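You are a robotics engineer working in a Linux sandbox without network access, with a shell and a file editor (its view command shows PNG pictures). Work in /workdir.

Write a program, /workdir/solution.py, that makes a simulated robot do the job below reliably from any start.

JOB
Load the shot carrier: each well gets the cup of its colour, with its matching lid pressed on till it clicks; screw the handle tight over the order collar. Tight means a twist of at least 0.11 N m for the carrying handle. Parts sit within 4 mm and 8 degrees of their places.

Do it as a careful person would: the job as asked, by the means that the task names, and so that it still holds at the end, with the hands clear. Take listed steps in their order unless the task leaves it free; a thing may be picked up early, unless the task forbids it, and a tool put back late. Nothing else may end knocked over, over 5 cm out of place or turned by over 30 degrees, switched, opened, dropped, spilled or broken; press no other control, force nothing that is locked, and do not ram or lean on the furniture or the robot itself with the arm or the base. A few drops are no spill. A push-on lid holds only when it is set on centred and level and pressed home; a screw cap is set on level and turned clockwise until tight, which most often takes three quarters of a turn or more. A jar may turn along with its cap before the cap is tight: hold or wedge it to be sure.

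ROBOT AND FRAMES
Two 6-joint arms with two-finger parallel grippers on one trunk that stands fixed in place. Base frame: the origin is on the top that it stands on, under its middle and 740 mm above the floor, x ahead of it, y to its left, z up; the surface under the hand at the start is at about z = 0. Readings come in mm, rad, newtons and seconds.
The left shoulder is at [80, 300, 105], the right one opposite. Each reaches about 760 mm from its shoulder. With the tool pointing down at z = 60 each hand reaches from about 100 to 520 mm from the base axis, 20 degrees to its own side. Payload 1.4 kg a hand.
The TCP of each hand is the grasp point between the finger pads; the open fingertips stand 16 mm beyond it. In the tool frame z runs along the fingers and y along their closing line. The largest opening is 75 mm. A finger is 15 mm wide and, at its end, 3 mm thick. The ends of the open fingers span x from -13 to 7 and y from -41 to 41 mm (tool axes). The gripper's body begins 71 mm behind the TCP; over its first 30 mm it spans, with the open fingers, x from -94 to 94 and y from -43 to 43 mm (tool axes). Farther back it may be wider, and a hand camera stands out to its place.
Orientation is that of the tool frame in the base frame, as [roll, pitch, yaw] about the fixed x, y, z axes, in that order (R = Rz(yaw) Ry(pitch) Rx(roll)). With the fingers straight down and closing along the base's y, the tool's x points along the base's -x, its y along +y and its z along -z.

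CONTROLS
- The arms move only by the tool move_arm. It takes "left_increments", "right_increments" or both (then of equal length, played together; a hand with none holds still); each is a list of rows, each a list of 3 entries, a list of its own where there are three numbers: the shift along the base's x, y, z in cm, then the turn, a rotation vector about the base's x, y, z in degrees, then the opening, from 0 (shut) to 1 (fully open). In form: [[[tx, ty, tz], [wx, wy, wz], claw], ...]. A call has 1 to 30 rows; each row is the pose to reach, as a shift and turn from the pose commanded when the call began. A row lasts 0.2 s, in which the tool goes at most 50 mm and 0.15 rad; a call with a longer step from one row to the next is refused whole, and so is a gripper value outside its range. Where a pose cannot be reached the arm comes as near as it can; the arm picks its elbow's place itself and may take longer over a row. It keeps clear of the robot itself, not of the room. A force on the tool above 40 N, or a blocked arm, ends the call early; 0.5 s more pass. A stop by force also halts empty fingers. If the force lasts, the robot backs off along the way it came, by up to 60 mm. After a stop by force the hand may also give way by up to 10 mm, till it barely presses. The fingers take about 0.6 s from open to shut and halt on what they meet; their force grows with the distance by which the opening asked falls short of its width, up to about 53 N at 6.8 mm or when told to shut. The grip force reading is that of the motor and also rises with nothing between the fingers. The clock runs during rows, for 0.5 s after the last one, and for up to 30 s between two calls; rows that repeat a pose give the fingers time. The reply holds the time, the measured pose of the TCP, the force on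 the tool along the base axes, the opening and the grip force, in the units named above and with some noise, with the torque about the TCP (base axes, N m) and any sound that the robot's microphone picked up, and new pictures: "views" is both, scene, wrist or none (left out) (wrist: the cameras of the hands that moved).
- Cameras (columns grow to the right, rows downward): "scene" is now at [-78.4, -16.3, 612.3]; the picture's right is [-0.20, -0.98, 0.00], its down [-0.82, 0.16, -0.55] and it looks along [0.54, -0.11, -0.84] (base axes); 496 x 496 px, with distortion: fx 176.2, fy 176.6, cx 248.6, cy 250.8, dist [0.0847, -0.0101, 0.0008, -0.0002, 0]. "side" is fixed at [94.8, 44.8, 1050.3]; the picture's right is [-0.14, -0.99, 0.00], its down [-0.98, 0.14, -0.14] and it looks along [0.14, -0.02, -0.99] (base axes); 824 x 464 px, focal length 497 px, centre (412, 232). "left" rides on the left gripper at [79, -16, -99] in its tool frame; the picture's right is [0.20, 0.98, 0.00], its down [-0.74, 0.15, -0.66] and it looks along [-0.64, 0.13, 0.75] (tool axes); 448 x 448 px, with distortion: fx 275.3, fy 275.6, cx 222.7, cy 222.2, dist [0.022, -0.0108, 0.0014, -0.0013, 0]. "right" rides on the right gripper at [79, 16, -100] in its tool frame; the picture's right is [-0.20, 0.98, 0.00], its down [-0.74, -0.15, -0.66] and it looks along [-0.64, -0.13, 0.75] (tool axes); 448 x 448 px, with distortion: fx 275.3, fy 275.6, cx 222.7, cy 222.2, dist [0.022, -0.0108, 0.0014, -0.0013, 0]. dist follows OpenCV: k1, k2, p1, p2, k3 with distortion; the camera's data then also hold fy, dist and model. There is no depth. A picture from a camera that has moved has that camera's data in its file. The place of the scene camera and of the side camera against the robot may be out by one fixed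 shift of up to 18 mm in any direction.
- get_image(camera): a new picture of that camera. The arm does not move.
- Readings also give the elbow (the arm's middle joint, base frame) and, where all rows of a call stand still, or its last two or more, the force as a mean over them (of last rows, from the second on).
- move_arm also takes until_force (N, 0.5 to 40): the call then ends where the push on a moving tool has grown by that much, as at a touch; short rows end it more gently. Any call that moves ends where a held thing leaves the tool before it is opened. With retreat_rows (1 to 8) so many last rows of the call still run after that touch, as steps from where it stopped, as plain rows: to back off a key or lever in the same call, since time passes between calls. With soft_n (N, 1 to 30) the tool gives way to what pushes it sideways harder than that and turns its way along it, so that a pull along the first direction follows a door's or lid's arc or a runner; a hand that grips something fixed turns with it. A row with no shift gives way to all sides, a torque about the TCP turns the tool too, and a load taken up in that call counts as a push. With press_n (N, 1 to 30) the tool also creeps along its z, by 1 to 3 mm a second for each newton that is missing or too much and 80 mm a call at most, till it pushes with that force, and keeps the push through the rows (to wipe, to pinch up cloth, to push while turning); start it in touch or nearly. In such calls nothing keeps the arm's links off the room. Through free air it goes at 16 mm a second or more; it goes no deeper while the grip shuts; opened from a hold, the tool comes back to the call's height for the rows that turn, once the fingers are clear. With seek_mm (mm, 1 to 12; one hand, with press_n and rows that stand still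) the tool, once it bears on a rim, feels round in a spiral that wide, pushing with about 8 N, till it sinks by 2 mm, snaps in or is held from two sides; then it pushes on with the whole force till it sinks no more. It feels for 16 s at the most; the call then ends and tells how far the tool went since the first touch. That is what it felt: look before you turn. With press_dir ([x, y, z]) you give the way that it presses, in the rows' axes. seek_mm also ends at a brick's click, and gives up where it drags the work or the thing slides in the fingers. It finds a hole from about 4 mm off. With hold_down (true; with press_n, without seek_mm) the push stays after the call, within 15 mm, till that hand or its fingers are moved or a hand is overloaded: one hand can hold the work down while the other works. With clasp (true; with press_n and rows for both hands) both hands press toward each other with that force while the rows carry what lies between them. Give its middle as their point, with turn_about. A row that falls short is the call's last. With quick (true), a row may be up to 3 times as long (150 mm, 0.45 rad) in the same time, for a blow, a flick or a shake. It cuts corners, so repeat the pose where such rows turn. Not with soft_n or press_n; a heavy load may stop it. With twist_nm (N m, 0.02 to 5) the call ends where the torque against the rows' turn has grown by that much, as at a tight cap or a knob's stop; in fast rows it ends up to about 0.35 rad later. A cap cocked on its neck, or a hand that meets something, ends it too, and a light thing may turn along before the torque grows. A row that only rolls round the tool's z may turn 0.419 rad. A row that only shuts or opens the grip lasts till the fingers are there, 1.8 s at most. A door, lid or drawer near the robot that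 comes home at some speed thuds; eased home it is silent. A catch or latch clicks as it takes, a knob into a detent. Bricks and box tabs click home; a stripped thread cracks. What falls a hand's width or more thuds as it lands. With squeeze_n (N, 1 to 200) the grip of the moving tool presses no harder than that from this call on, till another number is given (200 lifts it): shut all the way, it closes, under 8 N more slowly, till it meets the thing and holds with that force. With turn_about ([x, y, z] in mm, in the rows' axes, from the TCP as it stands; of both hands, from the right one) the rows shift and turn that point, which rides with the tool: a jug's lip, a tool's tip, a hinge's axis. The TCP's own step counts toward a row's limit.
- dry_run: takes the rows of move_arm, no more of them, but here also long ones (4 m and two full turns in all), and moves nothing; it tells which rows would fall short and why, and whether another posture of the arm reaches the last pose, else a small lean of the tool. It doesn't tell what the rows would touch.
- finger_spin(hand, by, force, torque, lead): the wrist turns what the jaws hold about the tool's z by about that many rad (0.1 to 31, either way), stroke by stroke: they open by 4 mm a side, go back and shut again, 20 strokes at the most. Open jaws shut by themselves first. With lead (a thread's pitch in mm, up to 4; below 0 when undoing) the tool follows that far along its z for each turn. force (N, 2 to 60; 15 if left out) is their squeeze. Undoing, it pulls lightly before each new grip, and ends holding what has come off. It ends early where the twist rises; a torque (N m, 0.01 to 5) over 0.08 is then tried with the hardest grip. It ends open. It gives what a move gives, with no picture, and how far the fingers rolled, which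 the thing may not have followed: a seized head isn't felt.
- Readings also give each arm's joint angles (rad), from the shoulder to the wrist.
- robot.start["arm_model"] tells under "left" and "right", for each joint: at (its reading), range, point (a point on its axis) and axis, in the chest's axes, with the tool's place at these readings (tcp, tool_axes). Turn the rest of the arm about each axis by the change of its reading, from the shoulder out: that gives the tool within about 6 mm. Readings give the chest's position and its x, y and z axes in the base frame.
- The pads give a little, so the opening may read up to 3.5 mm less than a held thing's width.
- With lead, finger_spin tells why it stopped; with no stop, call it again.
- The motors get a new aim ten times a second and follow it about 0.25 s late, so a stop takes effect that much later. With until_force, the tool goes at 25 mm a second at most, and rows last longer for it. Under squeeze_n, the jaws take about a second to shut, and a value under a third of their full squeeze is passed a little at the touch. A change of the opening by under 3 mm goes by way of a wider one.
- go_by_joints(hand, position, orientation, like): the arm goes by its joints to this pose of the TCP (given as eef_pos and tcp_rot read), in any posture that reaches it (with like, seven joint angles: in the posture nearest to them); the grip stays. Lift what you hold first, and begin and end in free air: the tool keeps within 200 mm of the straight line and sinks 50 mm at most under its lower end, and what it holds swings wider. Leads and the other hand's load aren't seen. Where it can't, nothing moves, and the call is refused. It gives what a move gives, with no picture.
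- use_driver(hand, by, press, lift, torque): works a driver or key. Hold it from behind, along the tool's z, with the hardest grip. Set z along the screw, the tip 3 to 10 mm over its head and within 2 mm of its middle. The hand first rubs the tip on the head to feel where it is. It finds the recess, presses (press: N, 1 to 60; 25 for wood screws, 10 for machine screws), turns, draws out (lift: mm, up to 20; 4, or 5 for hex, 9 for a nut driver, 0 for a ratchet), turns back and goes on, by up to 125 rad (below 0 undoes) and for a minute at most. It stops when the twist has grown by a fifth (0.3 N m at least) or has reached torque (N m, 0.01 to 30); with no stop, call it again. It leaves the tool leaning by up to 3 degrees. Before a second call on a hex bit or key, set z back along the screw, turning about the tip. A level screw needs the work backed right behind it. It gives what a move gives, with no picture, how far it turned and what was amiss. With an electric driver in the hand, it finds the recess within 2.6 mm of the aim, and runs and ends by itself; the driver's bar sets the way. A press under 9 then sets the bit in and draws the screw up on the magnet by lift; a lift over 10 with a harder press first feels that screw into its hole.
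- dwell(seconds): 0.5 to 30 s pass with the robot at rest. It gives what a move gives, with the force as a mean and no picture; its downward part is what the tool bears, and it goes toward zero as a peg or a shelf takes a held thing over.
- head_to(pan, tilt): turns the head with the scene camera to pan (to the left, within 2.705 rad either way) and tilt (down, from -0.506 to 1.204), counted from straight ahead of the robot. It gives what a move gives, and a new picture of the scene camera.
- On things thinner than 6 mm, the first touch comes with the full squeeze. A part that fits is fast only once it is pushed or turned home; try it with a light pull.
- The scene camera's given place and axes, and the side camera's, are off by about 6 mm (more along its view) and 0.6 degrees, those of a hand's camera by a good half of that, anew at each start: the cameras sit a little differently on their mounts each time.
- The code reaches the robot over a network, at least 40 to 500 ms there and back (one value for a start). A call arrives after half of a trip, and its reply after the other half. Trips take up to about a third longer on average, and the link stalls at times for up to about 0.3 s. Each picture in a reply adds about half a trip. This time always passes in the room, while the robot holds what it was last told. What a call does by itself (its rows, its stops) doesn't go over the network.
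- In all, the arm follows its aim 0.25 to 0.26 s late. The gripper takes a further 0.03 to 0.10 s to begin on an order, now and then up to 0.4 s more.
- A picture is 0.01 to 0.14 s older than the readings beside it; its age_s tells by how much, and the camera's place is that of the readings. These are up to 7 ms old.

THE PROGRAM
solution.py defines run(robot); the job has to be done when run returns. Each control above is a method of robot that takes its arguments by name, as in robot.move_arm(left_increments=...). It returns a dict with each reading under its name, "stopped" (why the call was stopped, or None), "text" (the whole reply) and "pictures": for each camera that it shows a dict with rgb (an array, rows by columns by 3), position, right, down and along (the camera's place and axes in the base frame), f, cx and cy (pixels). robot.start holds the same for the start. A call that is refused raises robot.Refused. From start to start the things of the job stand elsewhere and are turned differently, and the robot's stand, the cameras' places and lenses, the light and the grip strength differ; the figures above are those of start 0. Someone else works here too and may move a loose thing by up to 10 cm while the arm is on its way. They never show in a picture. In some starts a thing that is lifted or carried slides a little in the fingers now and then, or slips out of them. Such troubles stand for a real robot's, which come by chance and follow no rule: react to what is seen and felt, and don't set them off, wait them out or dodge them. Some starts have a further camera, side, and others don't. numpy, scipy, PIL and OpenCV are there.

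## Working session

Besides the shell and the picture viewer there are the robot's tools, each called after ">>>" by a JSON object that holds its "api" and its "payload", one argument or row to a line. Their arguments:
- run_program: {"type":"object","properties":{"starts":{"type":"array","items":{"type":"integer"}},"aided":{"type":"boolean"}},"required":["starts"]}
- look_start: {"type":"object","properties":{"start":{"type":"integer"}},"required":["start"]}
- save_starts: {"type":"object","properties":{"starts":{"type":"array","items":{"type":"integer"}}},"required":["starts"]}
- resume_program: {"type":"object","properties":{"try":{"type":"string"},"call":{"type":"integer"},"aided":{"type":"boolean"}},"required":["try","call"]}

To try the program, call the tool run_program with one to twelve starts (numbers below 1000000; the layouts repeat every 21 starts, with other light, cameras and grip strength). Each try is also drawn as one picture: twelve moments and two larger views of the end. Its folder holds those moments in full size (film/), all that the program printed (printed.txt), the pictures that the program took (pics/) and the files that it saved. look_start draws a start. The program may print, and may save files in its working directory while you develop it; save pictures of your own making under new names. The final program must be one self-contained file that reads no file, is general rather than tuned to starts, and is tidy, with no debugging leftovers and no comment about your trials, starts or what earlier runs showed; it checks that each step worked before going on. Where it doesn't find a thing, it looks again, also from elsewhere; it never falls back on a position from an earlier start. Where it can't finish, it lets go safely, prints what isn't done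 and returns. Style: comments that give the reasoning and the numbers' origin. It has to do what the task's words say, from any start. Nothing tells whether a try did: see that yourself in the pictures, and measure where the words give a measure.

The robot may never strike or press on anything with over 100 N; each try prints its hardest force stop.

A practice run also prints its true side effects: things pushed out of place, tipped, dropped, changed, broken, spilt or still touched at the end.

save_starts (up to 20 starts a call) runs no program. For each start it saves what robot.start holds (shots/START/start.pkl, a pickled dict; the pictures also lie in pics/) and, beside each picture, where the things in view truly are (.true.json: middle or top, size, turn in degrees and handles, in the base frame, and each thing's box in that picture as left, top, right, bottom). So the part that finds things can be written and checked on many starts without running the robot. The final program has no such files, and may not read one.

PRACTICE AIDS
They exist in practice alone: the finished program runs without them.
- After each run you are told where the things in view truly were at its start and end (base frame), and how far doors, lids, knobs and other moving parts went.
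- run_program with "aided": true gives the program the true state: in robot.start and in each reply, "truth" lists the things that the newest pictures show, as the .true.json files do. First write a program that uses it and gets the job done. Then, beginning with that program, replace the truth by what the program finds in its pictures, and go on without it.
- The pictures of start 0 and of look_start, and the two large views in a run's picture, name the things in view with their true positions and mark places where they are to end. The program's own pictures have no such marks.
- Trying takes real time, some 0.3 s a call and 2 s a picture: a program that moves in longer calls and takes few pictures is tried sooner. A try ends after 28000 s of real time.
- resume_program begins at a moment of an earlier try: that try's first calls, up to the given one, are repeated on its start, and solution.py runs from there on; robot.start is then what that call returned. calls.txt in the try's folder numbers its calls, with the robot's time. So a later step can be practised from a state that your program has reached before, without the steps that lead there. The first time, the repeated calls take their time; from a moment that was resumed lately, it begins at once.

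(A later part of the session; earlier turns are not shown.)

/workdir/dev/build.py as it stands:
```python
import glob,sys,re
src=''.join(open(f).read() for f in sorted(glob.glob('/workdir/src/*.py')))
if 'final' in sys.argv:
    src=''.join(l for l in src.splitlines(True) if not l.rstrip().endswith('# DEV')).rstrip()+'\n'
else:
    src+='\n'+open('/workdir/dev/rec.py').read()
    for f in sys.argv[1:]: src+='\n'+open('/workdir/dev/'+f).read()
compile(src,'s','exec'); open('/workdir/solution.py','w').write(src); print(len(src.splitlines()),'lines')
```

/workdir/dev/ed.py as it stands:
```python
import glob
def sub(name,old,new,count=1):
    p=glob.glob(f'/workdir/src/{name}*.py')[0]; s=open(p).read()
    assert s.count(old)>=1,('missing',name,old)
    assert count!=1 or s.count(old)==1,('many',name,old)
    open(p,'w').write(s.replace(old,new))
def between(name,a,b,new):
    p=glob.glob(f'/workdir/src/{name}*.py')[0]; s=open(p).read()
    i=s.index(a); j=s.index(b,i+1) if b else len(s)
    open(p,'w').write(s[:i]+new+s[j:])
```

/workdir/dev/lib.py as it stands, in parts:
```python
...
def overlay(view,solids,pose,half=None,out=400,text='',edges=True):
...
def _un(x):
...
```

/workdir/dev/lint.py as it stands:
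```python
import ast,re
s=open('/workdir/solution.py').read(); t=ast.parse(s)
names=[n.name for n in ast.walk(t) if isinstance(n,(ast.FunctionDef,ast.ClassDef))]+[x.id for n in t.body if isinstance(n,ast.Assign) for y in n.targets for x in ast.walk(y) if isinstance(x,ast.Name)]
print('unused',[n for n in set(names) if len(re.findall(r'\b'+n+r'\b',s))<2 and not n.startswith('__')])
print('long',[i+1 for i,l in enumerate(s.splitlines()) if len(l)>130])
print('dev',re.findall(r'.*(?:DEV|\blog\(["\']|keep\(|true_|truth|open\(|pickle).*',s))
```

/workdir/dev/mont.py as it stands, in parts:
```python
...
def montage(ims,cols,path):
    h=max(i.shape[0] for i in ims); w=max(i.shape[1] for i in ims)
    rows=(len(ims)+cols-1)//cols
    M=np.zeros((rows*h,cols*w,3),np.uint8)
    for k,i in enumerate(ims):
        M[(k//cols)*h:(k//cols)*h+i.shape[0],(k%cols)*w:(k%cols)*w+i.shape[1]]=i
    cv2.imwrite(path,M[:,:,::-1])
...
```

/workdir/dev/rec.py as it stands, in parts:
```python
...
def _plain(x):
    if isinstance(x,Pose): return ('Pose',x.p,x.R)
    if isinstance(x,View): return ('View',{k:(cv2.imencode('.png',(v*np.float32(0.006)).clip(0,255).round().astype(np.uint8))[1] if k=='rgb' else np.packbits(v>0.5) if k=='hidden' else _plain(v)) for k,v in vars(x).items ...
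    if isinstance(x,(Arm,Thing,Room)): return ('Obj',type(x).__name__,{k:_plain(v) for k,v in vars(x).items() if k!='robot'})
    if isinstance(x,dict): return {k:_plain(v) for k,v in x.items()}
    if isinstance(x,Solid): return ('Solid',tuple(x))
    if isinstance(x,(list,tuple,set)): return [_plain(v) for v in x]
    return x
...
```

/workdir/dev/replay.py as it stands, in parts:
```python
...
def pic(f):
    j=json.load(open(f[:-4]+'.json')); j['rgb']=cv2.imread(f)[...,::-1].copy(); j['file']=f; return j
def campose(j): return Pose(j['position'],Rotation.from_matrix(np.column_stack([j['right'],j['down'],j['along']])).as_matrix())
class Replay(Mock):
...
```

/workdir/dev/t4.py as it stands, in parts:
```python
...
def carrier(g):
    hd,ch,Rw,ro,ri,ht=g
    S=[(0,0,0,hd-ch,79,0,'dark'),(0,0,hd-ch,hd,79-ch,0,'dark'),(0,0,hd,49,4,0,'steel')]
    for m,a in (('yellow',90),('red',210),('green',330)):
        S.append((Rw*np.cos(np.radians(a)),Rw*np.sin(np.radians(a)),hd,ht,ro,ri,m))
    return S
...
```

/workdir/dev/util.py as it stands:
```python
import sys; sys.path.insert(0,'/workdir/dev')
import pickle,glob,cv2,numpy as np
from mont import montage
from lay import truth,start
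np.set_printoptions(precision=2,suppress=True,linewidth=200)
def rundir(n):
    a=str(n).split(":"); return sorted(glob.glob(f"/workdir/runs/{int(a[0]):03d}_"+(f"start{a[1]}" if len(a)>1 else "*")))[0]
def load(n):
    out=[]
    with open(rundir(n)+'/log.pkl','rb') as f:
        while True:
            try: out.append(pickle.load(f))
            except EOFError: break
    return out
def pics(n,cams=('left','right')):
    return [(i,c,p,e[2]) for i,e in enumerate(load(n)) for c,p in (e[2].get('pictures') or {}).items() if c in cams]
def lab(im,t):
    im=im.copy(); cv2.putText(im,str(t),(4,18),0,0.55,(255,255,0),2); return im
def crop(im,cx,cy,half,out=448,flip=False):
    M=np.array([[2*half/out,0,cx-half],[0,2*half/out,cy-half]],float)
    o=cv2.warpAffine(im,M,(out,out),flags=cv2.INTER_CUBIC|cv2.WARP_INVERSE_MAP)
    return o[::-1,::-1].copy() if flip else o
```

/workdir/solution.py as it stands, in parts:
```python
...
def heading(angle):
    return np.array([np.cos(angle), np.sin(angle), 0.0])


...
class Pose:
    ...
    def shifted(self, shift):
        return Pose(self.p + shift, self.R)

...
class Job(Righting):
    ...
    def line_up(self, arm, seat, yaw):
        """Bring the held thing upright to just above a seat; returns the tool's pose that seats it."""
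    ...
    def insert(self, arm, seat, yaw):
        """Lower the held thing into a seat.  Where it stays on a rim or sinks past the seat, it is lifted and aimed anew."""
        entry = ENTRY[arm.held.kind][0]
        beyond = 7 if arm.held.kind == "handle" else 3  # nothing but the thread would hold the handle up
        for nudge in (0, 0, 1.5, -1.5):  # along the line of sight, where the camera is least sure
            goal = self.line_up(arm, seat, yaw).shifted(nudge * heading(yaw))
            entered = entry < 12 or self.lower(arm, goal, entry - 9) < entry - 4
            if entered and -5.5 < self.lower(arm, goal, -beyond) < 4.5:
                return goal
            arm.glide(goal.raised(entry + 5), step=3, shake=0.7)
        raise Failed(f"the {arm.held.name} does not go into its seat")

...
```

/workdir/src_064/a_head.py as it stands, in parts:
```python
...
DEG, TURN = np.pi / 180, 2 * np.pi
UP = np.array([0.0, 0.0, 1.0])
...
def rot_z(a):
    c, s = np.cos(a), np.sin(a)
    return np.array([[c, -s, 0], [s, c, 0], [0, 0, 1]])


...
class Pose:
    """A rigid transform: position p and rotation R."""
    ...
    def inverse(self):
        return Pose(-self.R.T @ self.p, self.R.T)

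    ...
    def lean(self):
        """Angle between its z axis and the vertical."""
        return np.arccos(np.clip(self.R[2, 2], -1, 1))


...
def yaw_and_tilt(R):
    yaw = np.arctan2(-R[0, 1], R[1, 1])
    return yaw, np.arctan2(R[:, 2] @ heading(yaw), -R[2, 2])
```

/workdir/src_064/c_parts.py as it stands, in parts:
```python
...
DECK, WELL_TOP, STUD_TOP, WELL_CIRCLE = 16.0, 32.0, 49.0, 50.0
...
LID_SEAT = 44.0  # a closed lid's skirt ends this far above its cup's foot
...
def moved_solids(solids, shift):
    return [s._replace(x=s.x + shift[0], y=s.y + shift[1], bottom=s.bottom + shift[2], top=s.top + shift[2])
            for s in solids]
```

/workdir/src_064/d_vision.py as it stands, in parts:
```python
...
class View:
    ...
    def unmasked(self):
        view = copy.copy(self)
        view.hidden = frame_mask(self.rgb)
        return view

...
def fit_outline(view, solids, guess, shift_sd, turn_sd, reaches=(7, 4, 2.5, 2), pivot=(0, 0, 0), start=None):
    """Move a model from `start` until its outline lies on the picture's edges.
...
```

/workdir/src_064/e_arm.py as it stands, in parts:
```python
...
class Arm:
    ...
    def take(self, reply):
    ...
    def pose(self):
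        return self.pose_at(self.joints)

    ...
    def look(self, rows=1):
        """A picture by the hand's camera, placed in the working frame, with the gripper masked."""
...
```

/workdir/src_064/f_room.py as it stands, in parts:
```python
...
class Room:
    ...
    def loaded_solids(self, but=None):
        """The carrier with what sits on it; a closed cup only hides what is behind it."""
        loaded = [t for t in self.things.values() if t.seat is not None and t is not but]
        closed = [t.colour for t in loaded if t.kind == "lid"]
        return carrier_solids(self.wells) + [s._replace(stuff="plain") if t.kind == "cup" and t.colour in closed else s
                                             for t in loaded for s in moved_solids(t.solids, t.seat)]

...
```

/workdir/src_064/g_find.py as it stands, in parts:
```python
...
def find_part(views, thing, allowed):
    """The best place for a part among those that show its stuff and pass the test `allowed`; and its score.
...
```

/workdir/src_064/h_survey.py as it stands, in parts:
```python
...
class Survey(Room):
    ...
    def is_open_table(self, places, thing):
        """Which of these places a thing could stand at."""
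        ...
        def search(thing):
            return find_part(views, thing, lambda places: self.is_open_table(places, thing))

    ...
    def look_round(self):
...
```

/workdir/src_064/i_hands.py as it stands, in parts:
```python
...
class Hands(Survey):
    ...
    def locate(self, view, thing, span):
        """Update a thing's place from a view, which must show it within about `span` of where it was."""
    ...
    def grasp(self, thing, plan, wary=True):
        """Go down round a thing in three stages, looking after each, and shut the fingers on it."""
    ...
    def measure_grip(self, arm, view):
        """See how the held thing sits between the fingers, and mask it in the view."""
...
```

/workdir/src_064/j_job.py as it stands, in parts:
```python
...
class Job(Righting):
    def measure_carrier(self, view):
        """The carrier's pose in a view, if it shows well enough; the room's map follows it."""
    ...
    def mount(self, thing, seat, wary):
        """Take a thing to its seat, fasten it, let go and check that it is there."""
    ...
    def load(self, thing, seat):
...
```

View /workdir/out/m99.png

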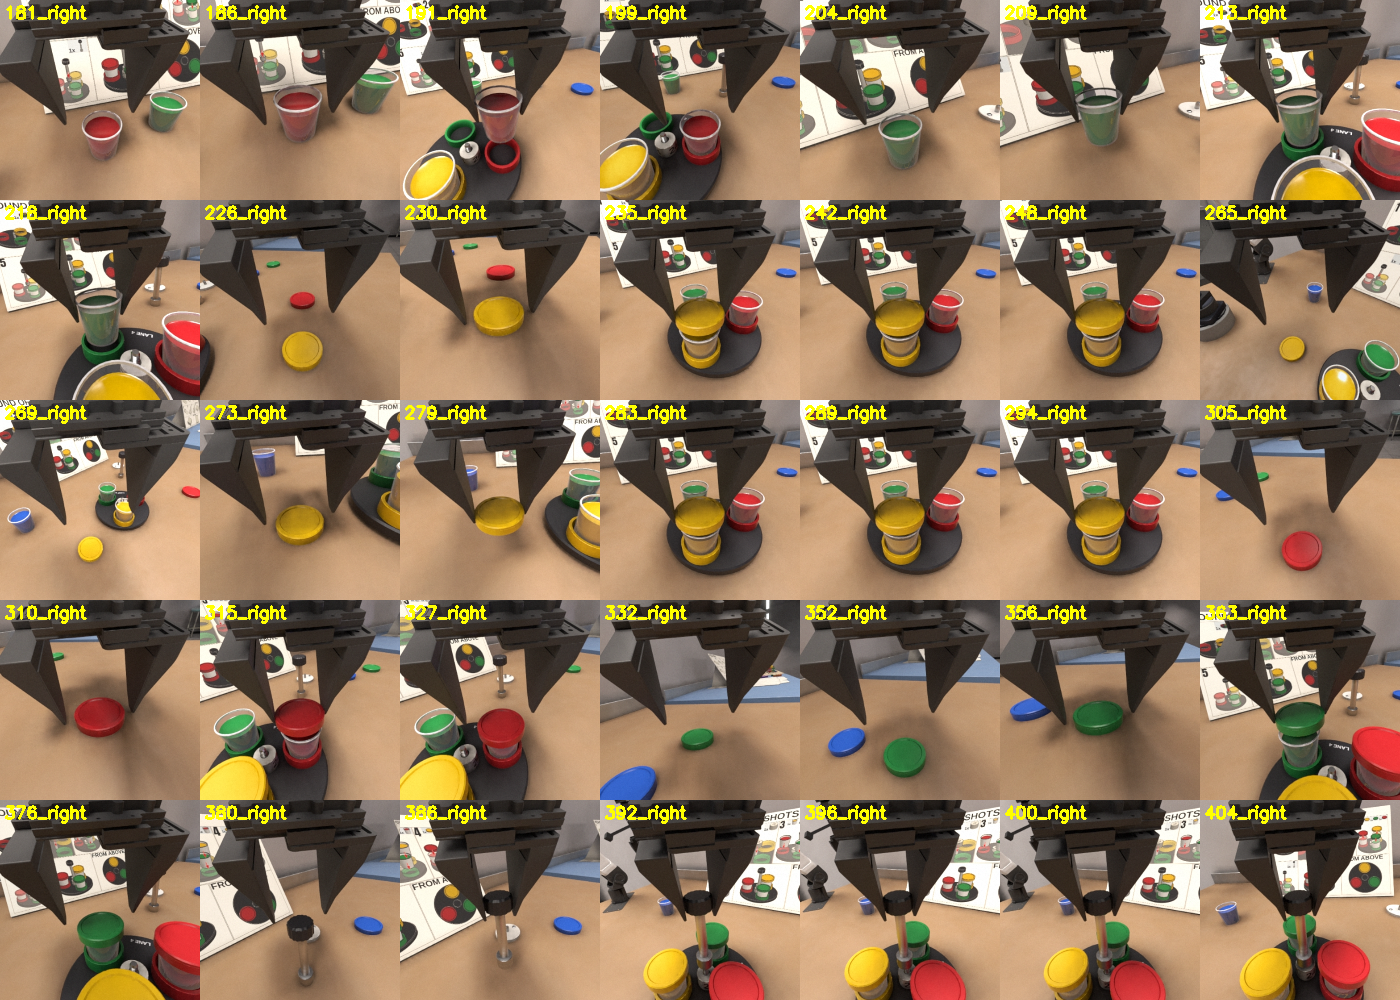

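```bash
cd /workdir/dev; cp ../solution.py /workdir/dev/final_064.py; python3 build.py; grep -n "DEV" ../src/j_job.py | cut -c1-220 | head -20; grep -n "log(\"lower\|log('lower" ../src/*.py | cut -c1-220
```

```text
2133 lines
19:            log("carrier search", fit.share, moved.share)  # DEV
21:        log("carrier", fit.share, fit.count, (fit.pose.p - self.carrier.p).round(1), (rotvec(fit.pose.R @ self.carrier.R.T) / DEG).round(1))  # DEV
22:        keep("carrier", view=view, solids=solids, pose=fit.pose, name="carrier")  # DEV
38:        log("seated?", thing.name, fit.share, fit.count, miss, true_miss(self, thing.name, carrier(seat)))  # DEV
39:        keep("seated", view=view, solids=moved_solids(thing.solids, seat) + others, pose=fit.pose, name=thing.name)  # DEV
59:            log("line up", miss.round(1))  # DEV
83:            log("pressed", force, (rot_z(-yaw_and_tilt(goal.R)[0]) @ (arm.pose(arm.grip.p) - goal(arm.grip.p))).round(1), arm.reply[arm.hand + "_force"], true_miss(self, arm.held.name, goal(arm.grip.p)))  # DEV
120:                log("screw", round(handle.turned / DEG), "T", twists[-1], "drag", dragged / DEG, "lag", wrap(yaw_and_tilt(arm.pose.R)[0] - yaw) / DEG, arm.reply[arm.hand + "_force"], true_screw())  # DEV
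156:        log("plan", thing.name, plan.cost, plan.arm.hand, plan.tilt / DEG, plan.take.yaw / DEG, plan.take.opening, plan.put.yaw / DEG)  # DEV
173:            keep("screw", job=self, seat=seat, hand=arm.hand)  # DEV
204:        keep("load", job=self, name=thing.name, seat=seat)  # DEV
213:                log("FAILED", error)  # DEV
../src/i_hands.py:190:        log("lowered to", height, (rot_z(-yaw_and_tilt(goal.R)[0]) @ (arm.pose(arm.grip.p) - goal(arm.grip.p))).round(1), arm.reply[arm.hand + "_force"], true_miss(self, arm.held.name, goal(arm.grip
```

>>> {"api": "run_program", "payload": {
  "starts": [3077],
  "aided": true
}}

```text
start 3077: the program ran to its end; ended at 1134 s after 462 calls; force stops 0; side effects: none; picture: runs/066_start3077/film.png
truly, at the start (base frame, mm): shot carrier middle [342.0, -152.0, 25.0], turned 89.0 degrees; green shot cup middle [500.0, -37.0, 26.0], turned -65.0 degrees; yellow shot cup middle [152.0, 80.0, 26.0], turned 142.0 degrees; red shot cup middle [410.0, 22.0, 26.0], turned 158.0 degrees; order collar middle [361.0, -428.0, 10.0], turned 130.0 degrees; green shot lid middle [722.0, -398.0, 6.0], turned 97.0 degrees; yellow shot lid middle [307.0, -349.0, 6.0], turned 65.0 degrees; red shot lid middle [420.0, -398.0, 6.0], turned -51.0 degrees; carrying handle middle [535.0, -171.0, 52.0], turned -166.0 degrees; blue shot cup middle [276.0, 106.0, 26.0], turned -45.0 degrees; leaflet middle [634.0, 88.0, 133.0], turned -43.0 degrees; blue shot lid middle [658.0, -304.0, 6.0], turned -45.0 degrees
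truly, at the end (base frame, mm): shot carrier middle [340.0, -150.0, 25.0], turned 86.0 degrees; green shot cup middle [367.0, -109.0, 42.0], turned -67.0 degrees; yellow shot cup middle [289.0, -146.0, 42.0], turned 99.0 degrees; red shot cup middle [360.0, -196.0, 42.0], turned 150.0 degrees; order collar middle [340.0, -150.0, 26.0], turned 109.0 degrees; green shot lid middle [367.0, -109.0, 66.0], turned 134.0 degrees; yellow shot lid middle [289.0, -146.0, 66.0], turned 129.0 degrees; red shot lid middle [360.0, -196.0, 66.0], turned -20.0 degrees; carrying handle middle [340.0, -150.0, 88.0], turned -116.0 degrees; blue shot cup middle [276.0, 106.0, 26.0], turned -45.0 degrees
Trouble with the yellow lid: the yellow lid is not where it was.
The carrier is loaded: each lid clicked, and the handle took 0.25 N m.
```

```bash
cd /workdir/dev; cp final_064.py ../solution.py; awk '/plan yellow lid/{p=1} p{print} /plan red lid/{if(p)exit}' ../runs/066_start3077/out.txt | cut -c1-260 | head -60
```

```text
[176 469s] plan yellow lid 18.21 right 15.00 -14.55 75.00 29.95
[178 476s] locate yellow lid 0.96 75 [-0.4  0.4 -0.1] [ 318.5 -341.7   -0.1] T[ 1 -1  0] t0
[179 480s]    settle right [1.4 1.5 2.7] [ 5. -8. -3.  2. -1.  5.]
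[180 482s] locate yellow lid 0.00 0 [0. 0. 0.] [ 318.5 -341.7   -0.1] T[-50   7   0] t0
[180 482s] FAILED the yellow lid is not where it was
[187 500s] seek yellow lid 0 3 [ 270. -336.    0.] 1.09 T[-1  2  0] t0
[187 500s] plan yellow lid 18.40 right 15.00 -36.39 75.00 29.95
[189 505s] locate yellow lid 0.95 73 [-2.3  2.   0.3] [ 267.7 -334.     0.3] T[1 0 0] t0
[190 509s]    settle right [ 0.1  0.3 -0.5] [ 1. -1.  3. -3. -0.  1.]
[191 510s] locate yellow lid 0.96 74 [-0.9  0.4  0.6] [ 266.7 -333.6    1. ] T[ 2 -1 -1] t0
[192 514s]    settle right [ 0.7 -0.3  0.1] [-0.  2. -2. -1.  1.  1.]
[193 515s] locate yellow lid 0.97 75 [-0.   0.1 -0.3] [ 266.7 -333.4    0.7] T[ 2 -1 -1] t0
[193 515s] grasp miss [-0.68  0.64 -0.37]
[194 518s] gripped 54.50 28.80
[196 521s] grip yellow lid 54.50 0.97 74 [ 0.3 -0.3 -0.3] [ 0.2  0.1 -0. ] T[ 2 -1 -1] t0
[198 529s] grip yellow lid 54.50 0.91 48 [ 0.3  0.1 -0.2] [ 0.1 -0.5 -0. ] T[ 1 -1 -1] t1
[198 529s] carrier 0.78 388 [-1.1  1.5 -0. ] [ 0.1  0.3 -0.4]
[198 529s] line up [ -0.3   3.6 -19.6]
[199 532s]    settle right [-0.8 -0.6 -0.7] [-0. -1.  3.  0. -0. -2.]
[200 533s] grip yellow lid 54.50 0.94 47 [-0.3 -0.   0.4] [-0.1  0.   0. ] T[-1  2  0] t1
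[200 533s] carrier 0.81 414 [ 0.6 -1.4  0.1] [-0.  -0.1 -0.2]
[200 533s] line up [  0.7  -0.5 -11.9]
[201 537s]    settle right [0.1 0.2 0. ] [ 0. -1.  1. -2. -0.  0.]
[202 538s] grip yellow lid 54.50 0.86 43 [ 0.2  0.  -0.3] [ 0.2 -0.  -0.1] T[0 0 0] t1
[202 538s] carrier 0.78 398 [-0.2 -0.   0. ] [-0.1  0.   0. ]
[202 538s] line up [ -0.1   0.1 -12.9]
[203 543s] lowered to -3 [0.9 0.7 1. ] [3.8, 1.3, 3.3] T[1 1 1] t0
[204 545s] pressed 4.00 [0.3 0.3 0.8] [0.2, 0.0, 3.4] T[1 0 1] t0
[205 548s] pressed 6.50 [0.  0.2 0.4] [-0.8, -0.9, 5.7] T[1 1 1] t0
[206 550s] pressed 9.00 [-0.1  0.6  0.2] [-0.6, -0.8, 7.5] T[1 0 1] t0
[207 552s]    ! move_arm {'heard': 'snap'}
[207 552s] pressed 11.50 [-0.3  0.5 -1. ] [0.3, -0.7, 10.9] T[1 0 0] t0
[210 559s] let go yellow lid T[ 1 -1  0] t0
[211 560s] carrier 0.84 552 [-0.3  0.6  0.3] [ 0.3 -0.1  0.5]
[211 560s] seated? yellow lid 0.95 73 0.27 T[ 0 -1  0] t0
[211 560s] plan red lid 18.21 right 15.00 -18.75 75.00 16.01
```

```bash
cd /workdir/dev; cat replay.py; ls ../runs/065_start3077/pics | grep png | awk -F_ '$1>=222 && $1<=304' | tr '\n' ' '; sed -n 226,304p ../runs/065_start3077/calls.txt | awk '{printf "%s:%s ", $1,$2}'
```

```text
from mock import *
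import lib,json,glob,os
def pic(f):
    j=json.load(open(f[:-4]+'.json')); j['rgb']=cv2.imread(f)[...,::-1].copy(); j['file']=f; return j
def campose(j): return Pose(j['position'],Rotation.from_matrix(np.column_stack([j['right'],j['down'],j['along']])).as_matrix())
class Replay(Mock):
    def __init__(s,run,n):
        super().__init__(n); s.q=[f for f in sorted(glob.glob(f'/workdir/runs/{run:03d}_start{n}/pics/*.png')) if '/000_' not in f]
        s.mount={h:Pose(s.start[h+'_eef_pos'],Rotation.from_euler('xyz',s.start[h+'_tcp_rot']).as_matrix()).inverse()*campose(s.start['pictures'][h]) for h in SIDE}
    def next(s,cam):
        f=s.q.pop(0); assert cam in f,(cam,f); return pic(f)
    def move_arm(s,**kw):
        r=dict(super().move_arm(**kw))
        if kw.get('views'):
            h=next(h for h in SIDE if h+'_increments' in kw); p=s.next(h); P=campose(p)*s.mount[h].inverse()
            if norm(P.p-r[h+'_eef_pos'])>25: print('DIVERGED',p['file'],P.p,r[h+'_eef_pos'])
            r['pictures']={h:p}; r[h+'_eef_pos']=P.p; r[h+'_tcp_rot']=Rotation.from_matrix(P.R).as_euler('xyz')
        return r
    def get_image(s,camera): return dict(s.r,pictures={camera:s.next(camera)})
    def head_to(s,**kw): return s.get_image('scene')
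if __name__=='__main__':
    run,n=map(int,sys.argv[1:3]); os.environ['V']='1'; K=[]
    lib.keep=lambda tag,**kw:K.append((tag,len(K),lib._plain(kw))); lib.true_rel=lambda n:None
    job=Job(Replay(run,n))
    try: job.look_round()
    except (Failed,AssertionError) as e: print('END',e)
    with open(f'/workdir/runs/{run:03d}_start{n}/keep.pkl','wb') as f:
        for k in K: pickle.dump(k,f)
223_right.png 226_right.png 228_right.png 230_right.png 233_right.png 235_right.png 238_right.png 242_right.png 244_right.png 248_right.png 253_right.png 265_right.png 267_right.png 269_right.png 271_right.png 273_right.png 276_right.png 279_right.png 281_right.png 283_right.png 287_right.png 289_right.png 292_right.png 294_right.png 303_right.png 226:607.4 227:612.5 228:613.5 229:617.7 230:618.7 231:622.6 232:623.6 233:626.0 234:628.4 235:629.5 236:633.5 237:634.6 238:638.3 239:639.3 240:643.6 241:645.6 242:649.0 243:650.0 244:653.7 245:654.7 246:658.4 247:659.5 248:663.1 249:664.1 250:668.4 251:671.0 252:673.4 253:675.8 254:678.2 255:681.0 256:682.6 257:685.0 258:686.9 259:693.1 260:694.1 261:698.4 262:699.4 263:703.2 264:704.2 265:707.1 266:709.3 267:710.3 268:716.2 269:717.2 270:720.9 271:721.9 272:726.2 273:729.0 274:731.6 275:734.2 276:736.8 277:739.6 278:741.0 279:743.0 280:744.5 281:749.8 282:750.8 283:753.4 284:756.8 285:757.8 286:762.1 287:765.5 288:766.6 289:773.0 290:776.4 291:778.6 292:781.2 293:786.6 294:791.9 295:797.0 296:800.5 297:804.5 298:806.0 299:808.2 300:811.0 301:812.6 302:815.5 303:816.5 304:820.8 
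```

>>> {"api": "save_starts", "payload": {
  "starts": [3077]
}}

```text
shots/3077: start.pkl, pics/000_scene.true.json, pics/000_right.true.json, pics/000_left.true.json, pics/000_side.true.json
```

```bash
cd /workdir/dev; cat > t100.py <<'E'
from replay import *
import lib
lib.keep=lambda *a,**k:None; lib.true_rel=lambda n:None; lib.true_miss=lambda *a:''
R=Replay(65,3077); job=Job(R)
try: job.look_round()
except (Failed,AssertionError) as e: print('END',e)
arm=job.arms['right']
print(arm.error.round(3),arm.mount.p, job.carrier.p, {k:t.place.round() for k,t in job.things.items()})
pickle.dump(lib._plain(dict(job=job)),open('/workdir/out/job3077.pkl','wb'))
E
timeout 550 python3 t100.py 2>&1 | tail -8 | cut -c1-700
```

```text
END ('right', '/workdir/runs/065_start3077/pics/094_left.png')
[-0.06  0.01  0.01 -0.01 -0.    0.02 -0.01 -0.01 20.54 19.47  2.94 -4.03 -0.   -0.    0.  ] [  80.46   14.73 -102.62] [ 365.   -146.75    0.  ] {'yellow lid': array([ 319., -343.,    0.]), 'collar': array([ 368., -425.,    0.]), 'red lid': array([ 430., -399.,    0.]), 'blue lid': array([ 673., -318.,    0.]), 'handle': array([ 559., -177.,    0.]), 'stand': array([ 662., -181.,    0.]), 'yellow cup': array([186.,  96.,   0.]), 'blue cup': array([312., 115.,   0.]), 'green lid': array([ 732., -415.,    0.]), 'green cup': array([530., -41.,   0.]), 'red cup': array([441.,  24.,   0.])}
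```

```bash
cd /workdir/dev; cat > t101.py <<'E'
from replay import *
import lib
os.environ['V']='1'
K=[]
lib.keep=lambda tag,**k:K.append((tag,k)); lib.true_rel=lambda n:None; lib.true_miss=lambda *a:''
lib.log=lambda *a:print('   ',*[np.round(x,2) if isinstance(x,(float,np.ndarray)) else x for x in a])
R=Replay(65,3077)
job=lib._un(pickle.load(open('/workdir/out/job3077.pkl','rb')))['job']; job.__class__=Job
arm=job.arms['right']
def view(n,width):
    p=pic(f'/workdir/runs/065_start3077/pics/{n:03d}_right.png'); P=campose(p)*R.mount['right'].inverse()
    r={'pictures':{'right':p},'right_eef_pos':P.p,'right_tcp_rot':Rotation.from_matrix(P.R).as_euler('xyz'),'right_grip_width':width}
    arm.stay=lambda *a,**k:(arm.take(r),r)[1]
    return arm.look()
job.things['collar'].seat=DECK*UP
for c in job.wells: job.things[c+' cup'].seat=job.wells[c]
for t in job.things.values():
    if t.seat is not None: t.place=job.carrier(t.seat)
lid=job.things['yellow lid']; seat=job.wells['yellow']+LID_SEAT*UP
ims=[]
for picks,helds in (((226,228,230),(233,235,238,242,244,248,253)),((271,273,276),(279,281,283,287,289,292,294))):
    arm.held=None
    for i,n in enumerate(picks):
        v=view(n,75); print(n,arm.pose.p.round(1))
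        if i==0: lid.place=find_part([v],lid,lambda p:job.is_open_table(p,lid))[0]
        try: job.locate(v,lid,15 if i==0 else 3)
        except Failed as e: print(e)
    yaw=yaw_and_tilt(arm.pose.R)[0]
    arm.grasp=arm.grip=arm.pose.inverse()*Pose(lid.place,rot_z(yaw)); arm.grasp.p[1]=0; arm.held=lid
    for n in helds:
        v=view(n,54.5); print(n,arm.pose.p.round(1))
        job.measure_grip(arm,v)
        c=job.measure_carrier(v) if n not in (233,279) else None
        if c: 
            print('    miss',(c(seat)-arm.pose(arm.grip.p)).round(1),'lean',round((arm.pose*arm.grip).lean()/DEG,1))
            ims.append(overlay(v.unmasked(),lid.solids,arm.pose*arm.grip,half=100,out=330,text=str(n)))
montage(ims,4,'/workdir/out/m101.png')
E
python3 t101.py 2>&1 | cut -c1-200
```

```text
226 [ 317.4 -340.4   81.7]
    locate yellow lid 0.94 73 [-0.4 -1.2  0.1] [ 318.6 -340.7    0.1] 
228 [ 317.2 -339.4   33.9]
    locate yellow lid 0.97 75 [-1.  -0.6  0.2] [ 317.6 -341.4    0.3] 
230 [ 314.5 -340.9   18.5]
    locate yellow lid 0.99 77 [-0.1 -0.   0. ] [ 317.5 -341.4    0.4] 
233 [ 314.4 -340.5   72.6]
    grip yellow lid 54.5 0.93 71 [ 0.3 -0.4 -0.5] [ 0.2 -0.1 -0.1] 
235 [ 312.5 -145.1   97.9]
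    grip yellow lid 54.5 0.85 44 [0.6 0.2 2.2] [-0.6 -0.1  0.2] 
    carrier 0.7 348 [-0.3 -0.   0.1] [ 0.1  0.5 -0.3]
    miss [  0.5   1.2 -17.3] lean 0.7
238 [ 313.  -143.8   92.2]
    grip yellow lid 54.5 0.92 46 [-0.1 -0.1  0.1] [-0.6  0.   0.2] 
    carrier 0.69 353 [ 0.3 -1.   0. ] [-0.2  0.1  0. ]
    miss [ -0.3  -0.4 -12. ] lean 0.6
242 [ 312.8 -144.6   93.2]
    grip yellow lid 54.5 0.88 44 [ 0.1  0.  -0. ] [ 0.1  0.  -0. ] 
    carrier 0.74 371 [0.  0.5 0.3] [ 0.  -0.2  0. ]
    miss [ -0.5   0.7 -13. ] lean 0.3
244 [ 312.7 -144.4   93.2]
    grip yellow lid 54.5 0.9 45 [ 0.  -0.  -0.1] [ 0.1  0.  -0. ] 
    carrier 0.75 380 [ 0.1 -0.3  0.6] [ 0.1 -0.2 -0. ]
    miss [ -0.2   0.2 -12.8] lean 0.2
248 [ 312.4 -144.1   93.1]
    grip yellow lid 54.5 0.94 47 [ 0. -0.  0.] [-0.2 -0.   0. ] 
    carrier 0.73 368 [-0.2 -0.1  0.5] [-0.1 -0.2 -0.1]
    miss [ -0.   -0.1 -12.7] lean 0.3
253 [ 313.1 -143.7   92.5]
    grip yellow lid 54.5 0.84 42 [ 0.2  0.1 -0.2] [ 0.2 -0.  -0.1] 
    carrier 0.72 374 [0.3 0.2 0.5] [ 0.1 -0.4  0.1]
    miss [ -0.5  -0.3 -12.3] lean 0.4
271 [239.6 -59.2  80. ]
    locate yellow lid 0.96 75 [ 0.1  0.6 -0.3] [242.1 -56.7  -0.3] 
273 [240.7 -59.   31.4]
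    locate yellow lid 0.99 76 [-0.4 -0.5  0.5] [241.6 -57.2   0.2] 
276 [239.6 -60.3  18.5]
    locate yellow lid 1.0 76 [-0.5  0.   0.2] [241.1 -57.1   0.4] 
279 [240.2 -60.4  72.7]
    grip yellow lid 54.5 0.88 67 [ 0.3 -0.2 -0.4] [-0.4  0.1  0.1] 
281 [ 312.  -144.3   96.8]
    grip yellow lid 54.5 0.89 47 [ 0.1 -0.   0. ] [-0.3 -0.5  0.1] 
    carrier 0.7 358 [-0.1 -0.2  0.2] [-0.2  0.3 -0. ]
    miss [  0.7  -0.3 -18.4] lean 1.0
283 [ 312.4 -144.6   90.7]
    grip yellow lid 54.5 0.84 42 [-0.1 -0.1 -0. ] [ 0.   0.1 -0. ] 
    carrier 0.72 368 [ 0.  -0.1  0.2] [-0.  -0.3 -0.1]
    miss [ -0.3   0.2 -12.9] lean 0.2
287 [ 312.  -144.1   90.4]
    grip yellow lid 54.5 0.92 44 [-0.2 -0.   0.5] [-0.2  0.   0.1] 
    carrier 0.7 351 [-0.6  1.   0.4] [-0.1 -0.2  0.2]
    miss [ -0.7   0.3 -11.8] lean 0.2
289 [ 311.1 -144.3   91.6]
    grip yellow lid 54.5 0.88 44 [ 0.2 -0.  -0.2] [-0. -0.  0.] 
    carrier 0.71 356 [ 0.5 -0.8  0.2] [-0.2 -0.2 -0.2]
    miss [  0.9   0.2 -13.3] lean 0.1
292 [ 313.4 -143.8   91.1]
    grip yellow lid 54.5 0.94 48 [ 0.1 -0.  -0.2] [ 0.2  0.1 -0.1] 
    carrier 0.69 347 [-0.6  0.7  0.2] [-0.1  0.3  0.1]
    miss [ -1.6   0.2 -12.6] lean 0.2
294 [ 311.6 -144.    91.4]
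    grip yellow lid 54.5 0.9 45 [-0. -0.  0.] [-0. -0.  0.] 
    carrier 0.73 375 [ 0.4 -0.2  0.2] [-0.1 -0.2 -0. ]
    miss [  0.2   0.3 -13.3] lean 0.1
```

View /workdir/out/m101.png

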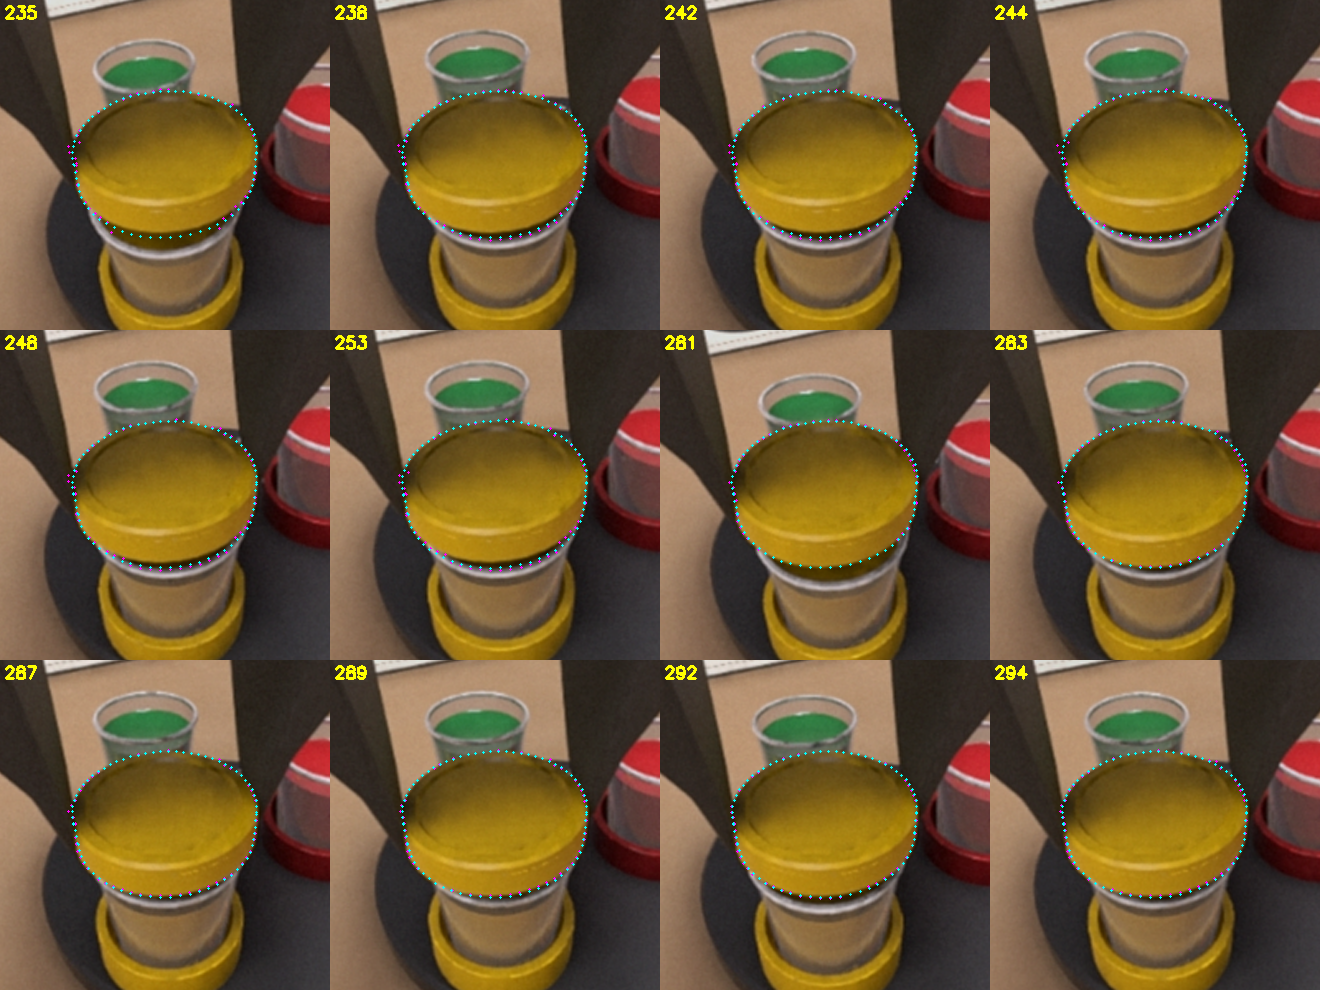

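```bash
cd /workdir/dev; python3 - <<'E'
s=open('t101.py').read()
s=s.replace("""            ims.append(overlay(v.unmasked(),lid.solids,arm.pose*arm.grip,half=100,out=330,text=str(n)))""","""            cup=job.things['yellow cup']; so=moved_solids(cup.solids,cup.seat)+[s._replace(stuff='plain') for s in job.loaded_solids(cup)]
            f=fit_outline(v,so,c,(1.5,1.5,0.1),0,(4,2.5,2)); Y=rot_z(-yaw_and_tilt(arm.pose.R)[0])
            print('    CUP',n,round(f.share,2),f.count,(Y@(f.pose.p-c.p)).round(1),'cup-lid',(Y@(f.pose(seat)-arm.pose(arm.grip.p))).round(1))
            ims.append(overlay(v,so,f.pose,half=70,out=330,text=str(n)))""")
open('t102.py','w').write(s)
E
python3 t102.py 2>&1 | grep CUP; cd ../runs; grep -h "lowered to -3" 06[2-6]*/out.txt 05*/out.txt 04[4-6]*/out.txt | wc -l
```

```text
    CUP 235 0.74 39 [ 0.3 -0.2  0. ] cup-lid [  1.4   0.6 -17.3]
    CUP 238 0.78 29 [ 1.5 -0.7  0. ] cup-lid [  1.   -0.9 -12. ]
    CUP 242 0.77 41 [-0.5 -0.5 -0. ] cup-lid [ -0.6   0.4 -13. ]
    CUP 244 0.78 40 [-0.5 -0.3 -0. ] cup-lid [ -0.6  -0.1 -12.8]
    CUP 248 0.73 27 [ 1.8 -0.8  0. ] cup-lid [  1.7  -0.9 -12.7]
    CUP 253 0.76 39 [-0.3 -0.5 -0. ] cup-lid [ -0.9  -0.5 -12.3]
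    CUP 281 0.67 38 [ 0.7 -0.7  0. ] cup-lid [  1.2  -1.3 -18.4]
    CUP 283 0.76 28 [ 1.7 -0.9  0. ] cup-lid [  1.6  -0.6 -12.9]
    CUP 287 0.74 26 [ 1.8 -0.8  0. ] cup-lid [  1.4  -0.1 -11.8]
    CUP 289 0.76 35 [-0.9 -0.4 -0. ] cup-lid [ -0.   -0.7 -13.3]
    CUP 292 0.6 28 [ 0.7 -0.6  0. ] cup-lid [ -0.6   0.3 -12.6]
    CUP 294 0.74 25 [ 1.9 -0.9  0. ] cup-lid [  2.2  -0.8 -13.3]
246
```

View /workdir/out/m101.png

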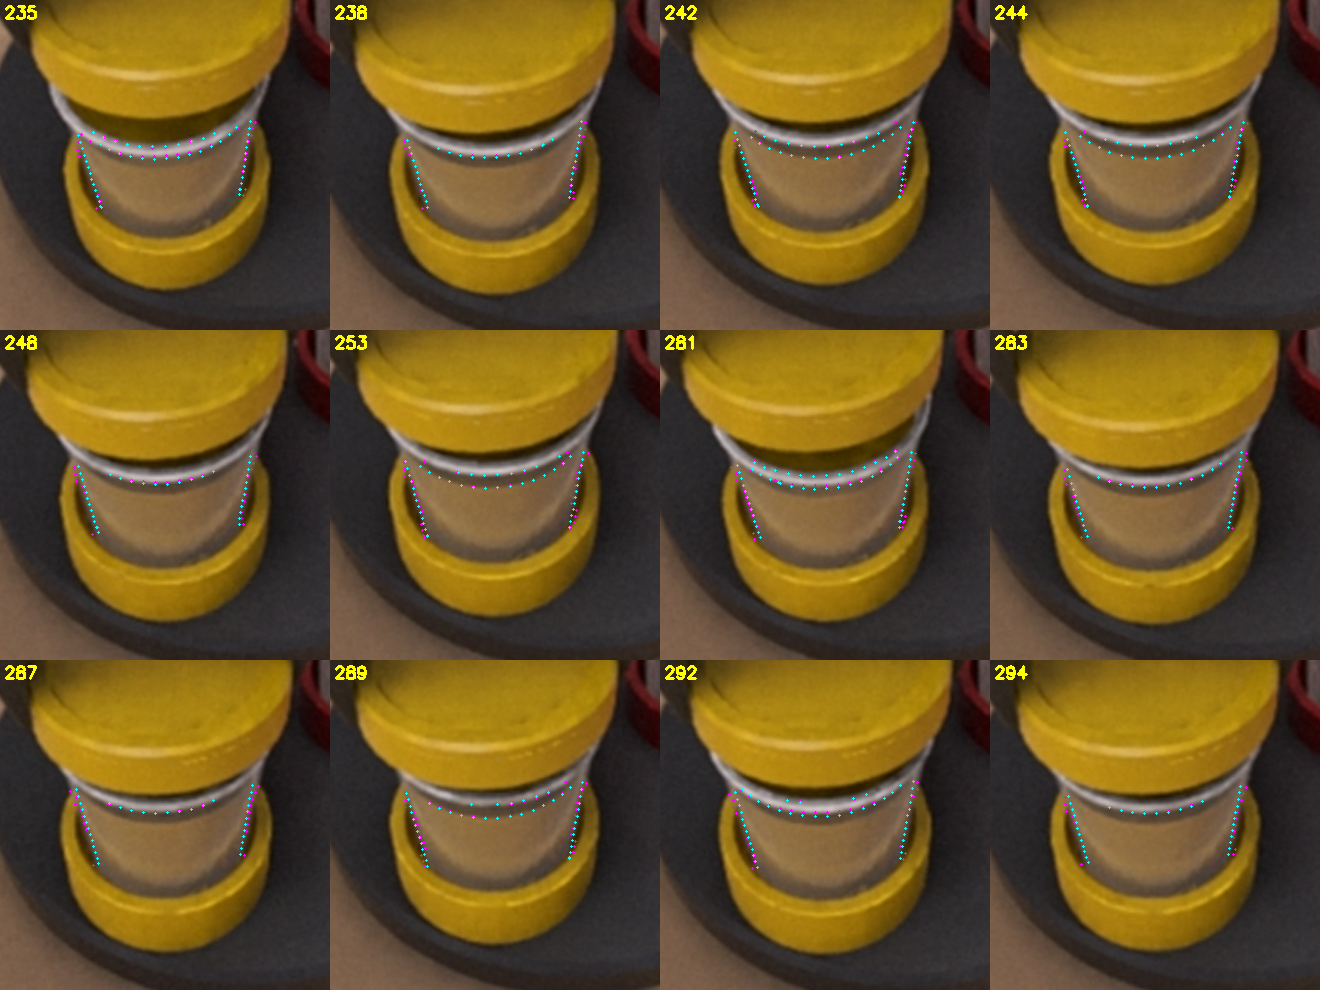

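```bash
cd /workdir/runs; python3 - <<'E'
import glob,re,numpy as np
rows=[]
for f in sorted(glob.glob('0[3-6]*/out.txt')):
    name=None
    for l in open(f,errors='ignore'):
        m=re.search(r'\] plan (\w+(?: lid| cup)?)',l)
        if m: name=m.group(1)
        m=re.search(r'lowered to (\S+) \[([^\]]*)\]',l)
        if m and name:
            rows.append((f[:-8],name.split()[-1],float(m.group(1)),np.array(m.group(2).split(),float),l.strip()))
for kind,h,lim in (('lid',-3,4.5),('cup',7,12),('collar',24,29),('handle',-7,4.5)):
    R=[r for r in rows if r[1]==kind and r[2]==h]; V=np.array([r[3] for r in R])
    print(kind,len(R),'mean',V.mean(0).round(2),'sd',V.std(0).round(2),'stuck',(V[:,2]>=lim).sum())
    for r in R:
        if r[3][2]>=lim: print('   ',r[0],r[4][:130])
E
```

```text
lid 174 mean [1.01 0.07 0.53] sd [0.61 0.42 1.28] stuck 6
    034_start211 [327 926s] lowered to -3 [1.9 0.8 6.8] [-10.3, 10.2, -1.2] T[1 0 7] t1
    045_start2113 [186 457s] lowered to -3 [ 0.9 -0.3  7.9] [-0.1, 1.7, 0.8] T[0 2 7] t0
    050_start3006 [225 572s] lowered to -3 [ 2.5 -0.1  5. ] [-0.9, 0.1, 4.6] T[1 3 3] t5
    050_start3010 [169 459s] lowered to -3 [3.2 0.3 7.2] [-0.1, 0.2, 2.3] T[1 3 8] t1
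    050_start3010 [177 478s] lowered to -3 [1.6 0.1 6.9] [0.0, -2.0, 1.9] T[1 2 8] t0
    062_start4040 [400 1110s] lowered to -3 [ 1.7 -1.   6.2] [6.0, -2.7, 6.9] T[ 1 -3  6] t2
cup 178 mean [0.28 0.   7.36] sd [0.55 0.55 1.1 ] stuck 0
collar 64 mean [ 0.07 -0.05 24.36] sd [0.47 0.46 1.11] stuck 0
handle 53 mean [-0.47 -0.   -0.7 ] sd [1.21 0.59 1.51] stuck 1
    033_start137 [271 652s] lowered to -7 [ 2.  -0.5  9.3] [0.7, 0.6, 8.4] T[ 0  3 10] t1
```

```bash
cd /workdir/dev; cat > e201.py <<'E'
from ed import *
sub('j_job','''        for nudge in (0, 0, 1.5, -1.5):  # along the line of sight, where the camera is least sure
            goal = self.line_up(arm, seat, yaw).shifted(nudge * heading(yaw))
''','''        # Later aims go round the first by about the parts' play; first along the line of sight, where the camera is least sure.
        for ahead, aside in ((0, 0), (0, 0), (1.5, 0), (-1.5, 0), (0, 1.2), (0, -1.2)):
            goal = self.line_up(arm, seat, yaw).shifted(rot_z(yaw) @ [ahead, aside, 0])
''')
E
python3 e201.py; python3 build.py final && python3 lint.py; diff final_064.py ../solution.py; md5sum ../solution.py
```

```text
2022 lines
unused []
long []
dev []
1863,1864c1863,1865
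<         for nudge in (0, 0, 1.5, -1.5):  # along the line of sight, where the camera is least sure
<             goal = self.line_up(arm, seat, yaw).shifted(nudge * heading(yaw))
---
>         # Later aims go round the first by about the parts' play; first along the line of sight, where the camera is least sure.
>         for ahead, aside in ((0, 0), (0, 0), (1.5, 0), (-1.5, 0), (0, 1.2), (0, -1.2)):
>             goal = self.line_up(arm, seat, yaw).shifted(rot_z(yaw) @ [ahead, aside, 0])
3b84e96c5f13ea2eb4eb8b73de9635fe  ../solution.py
```

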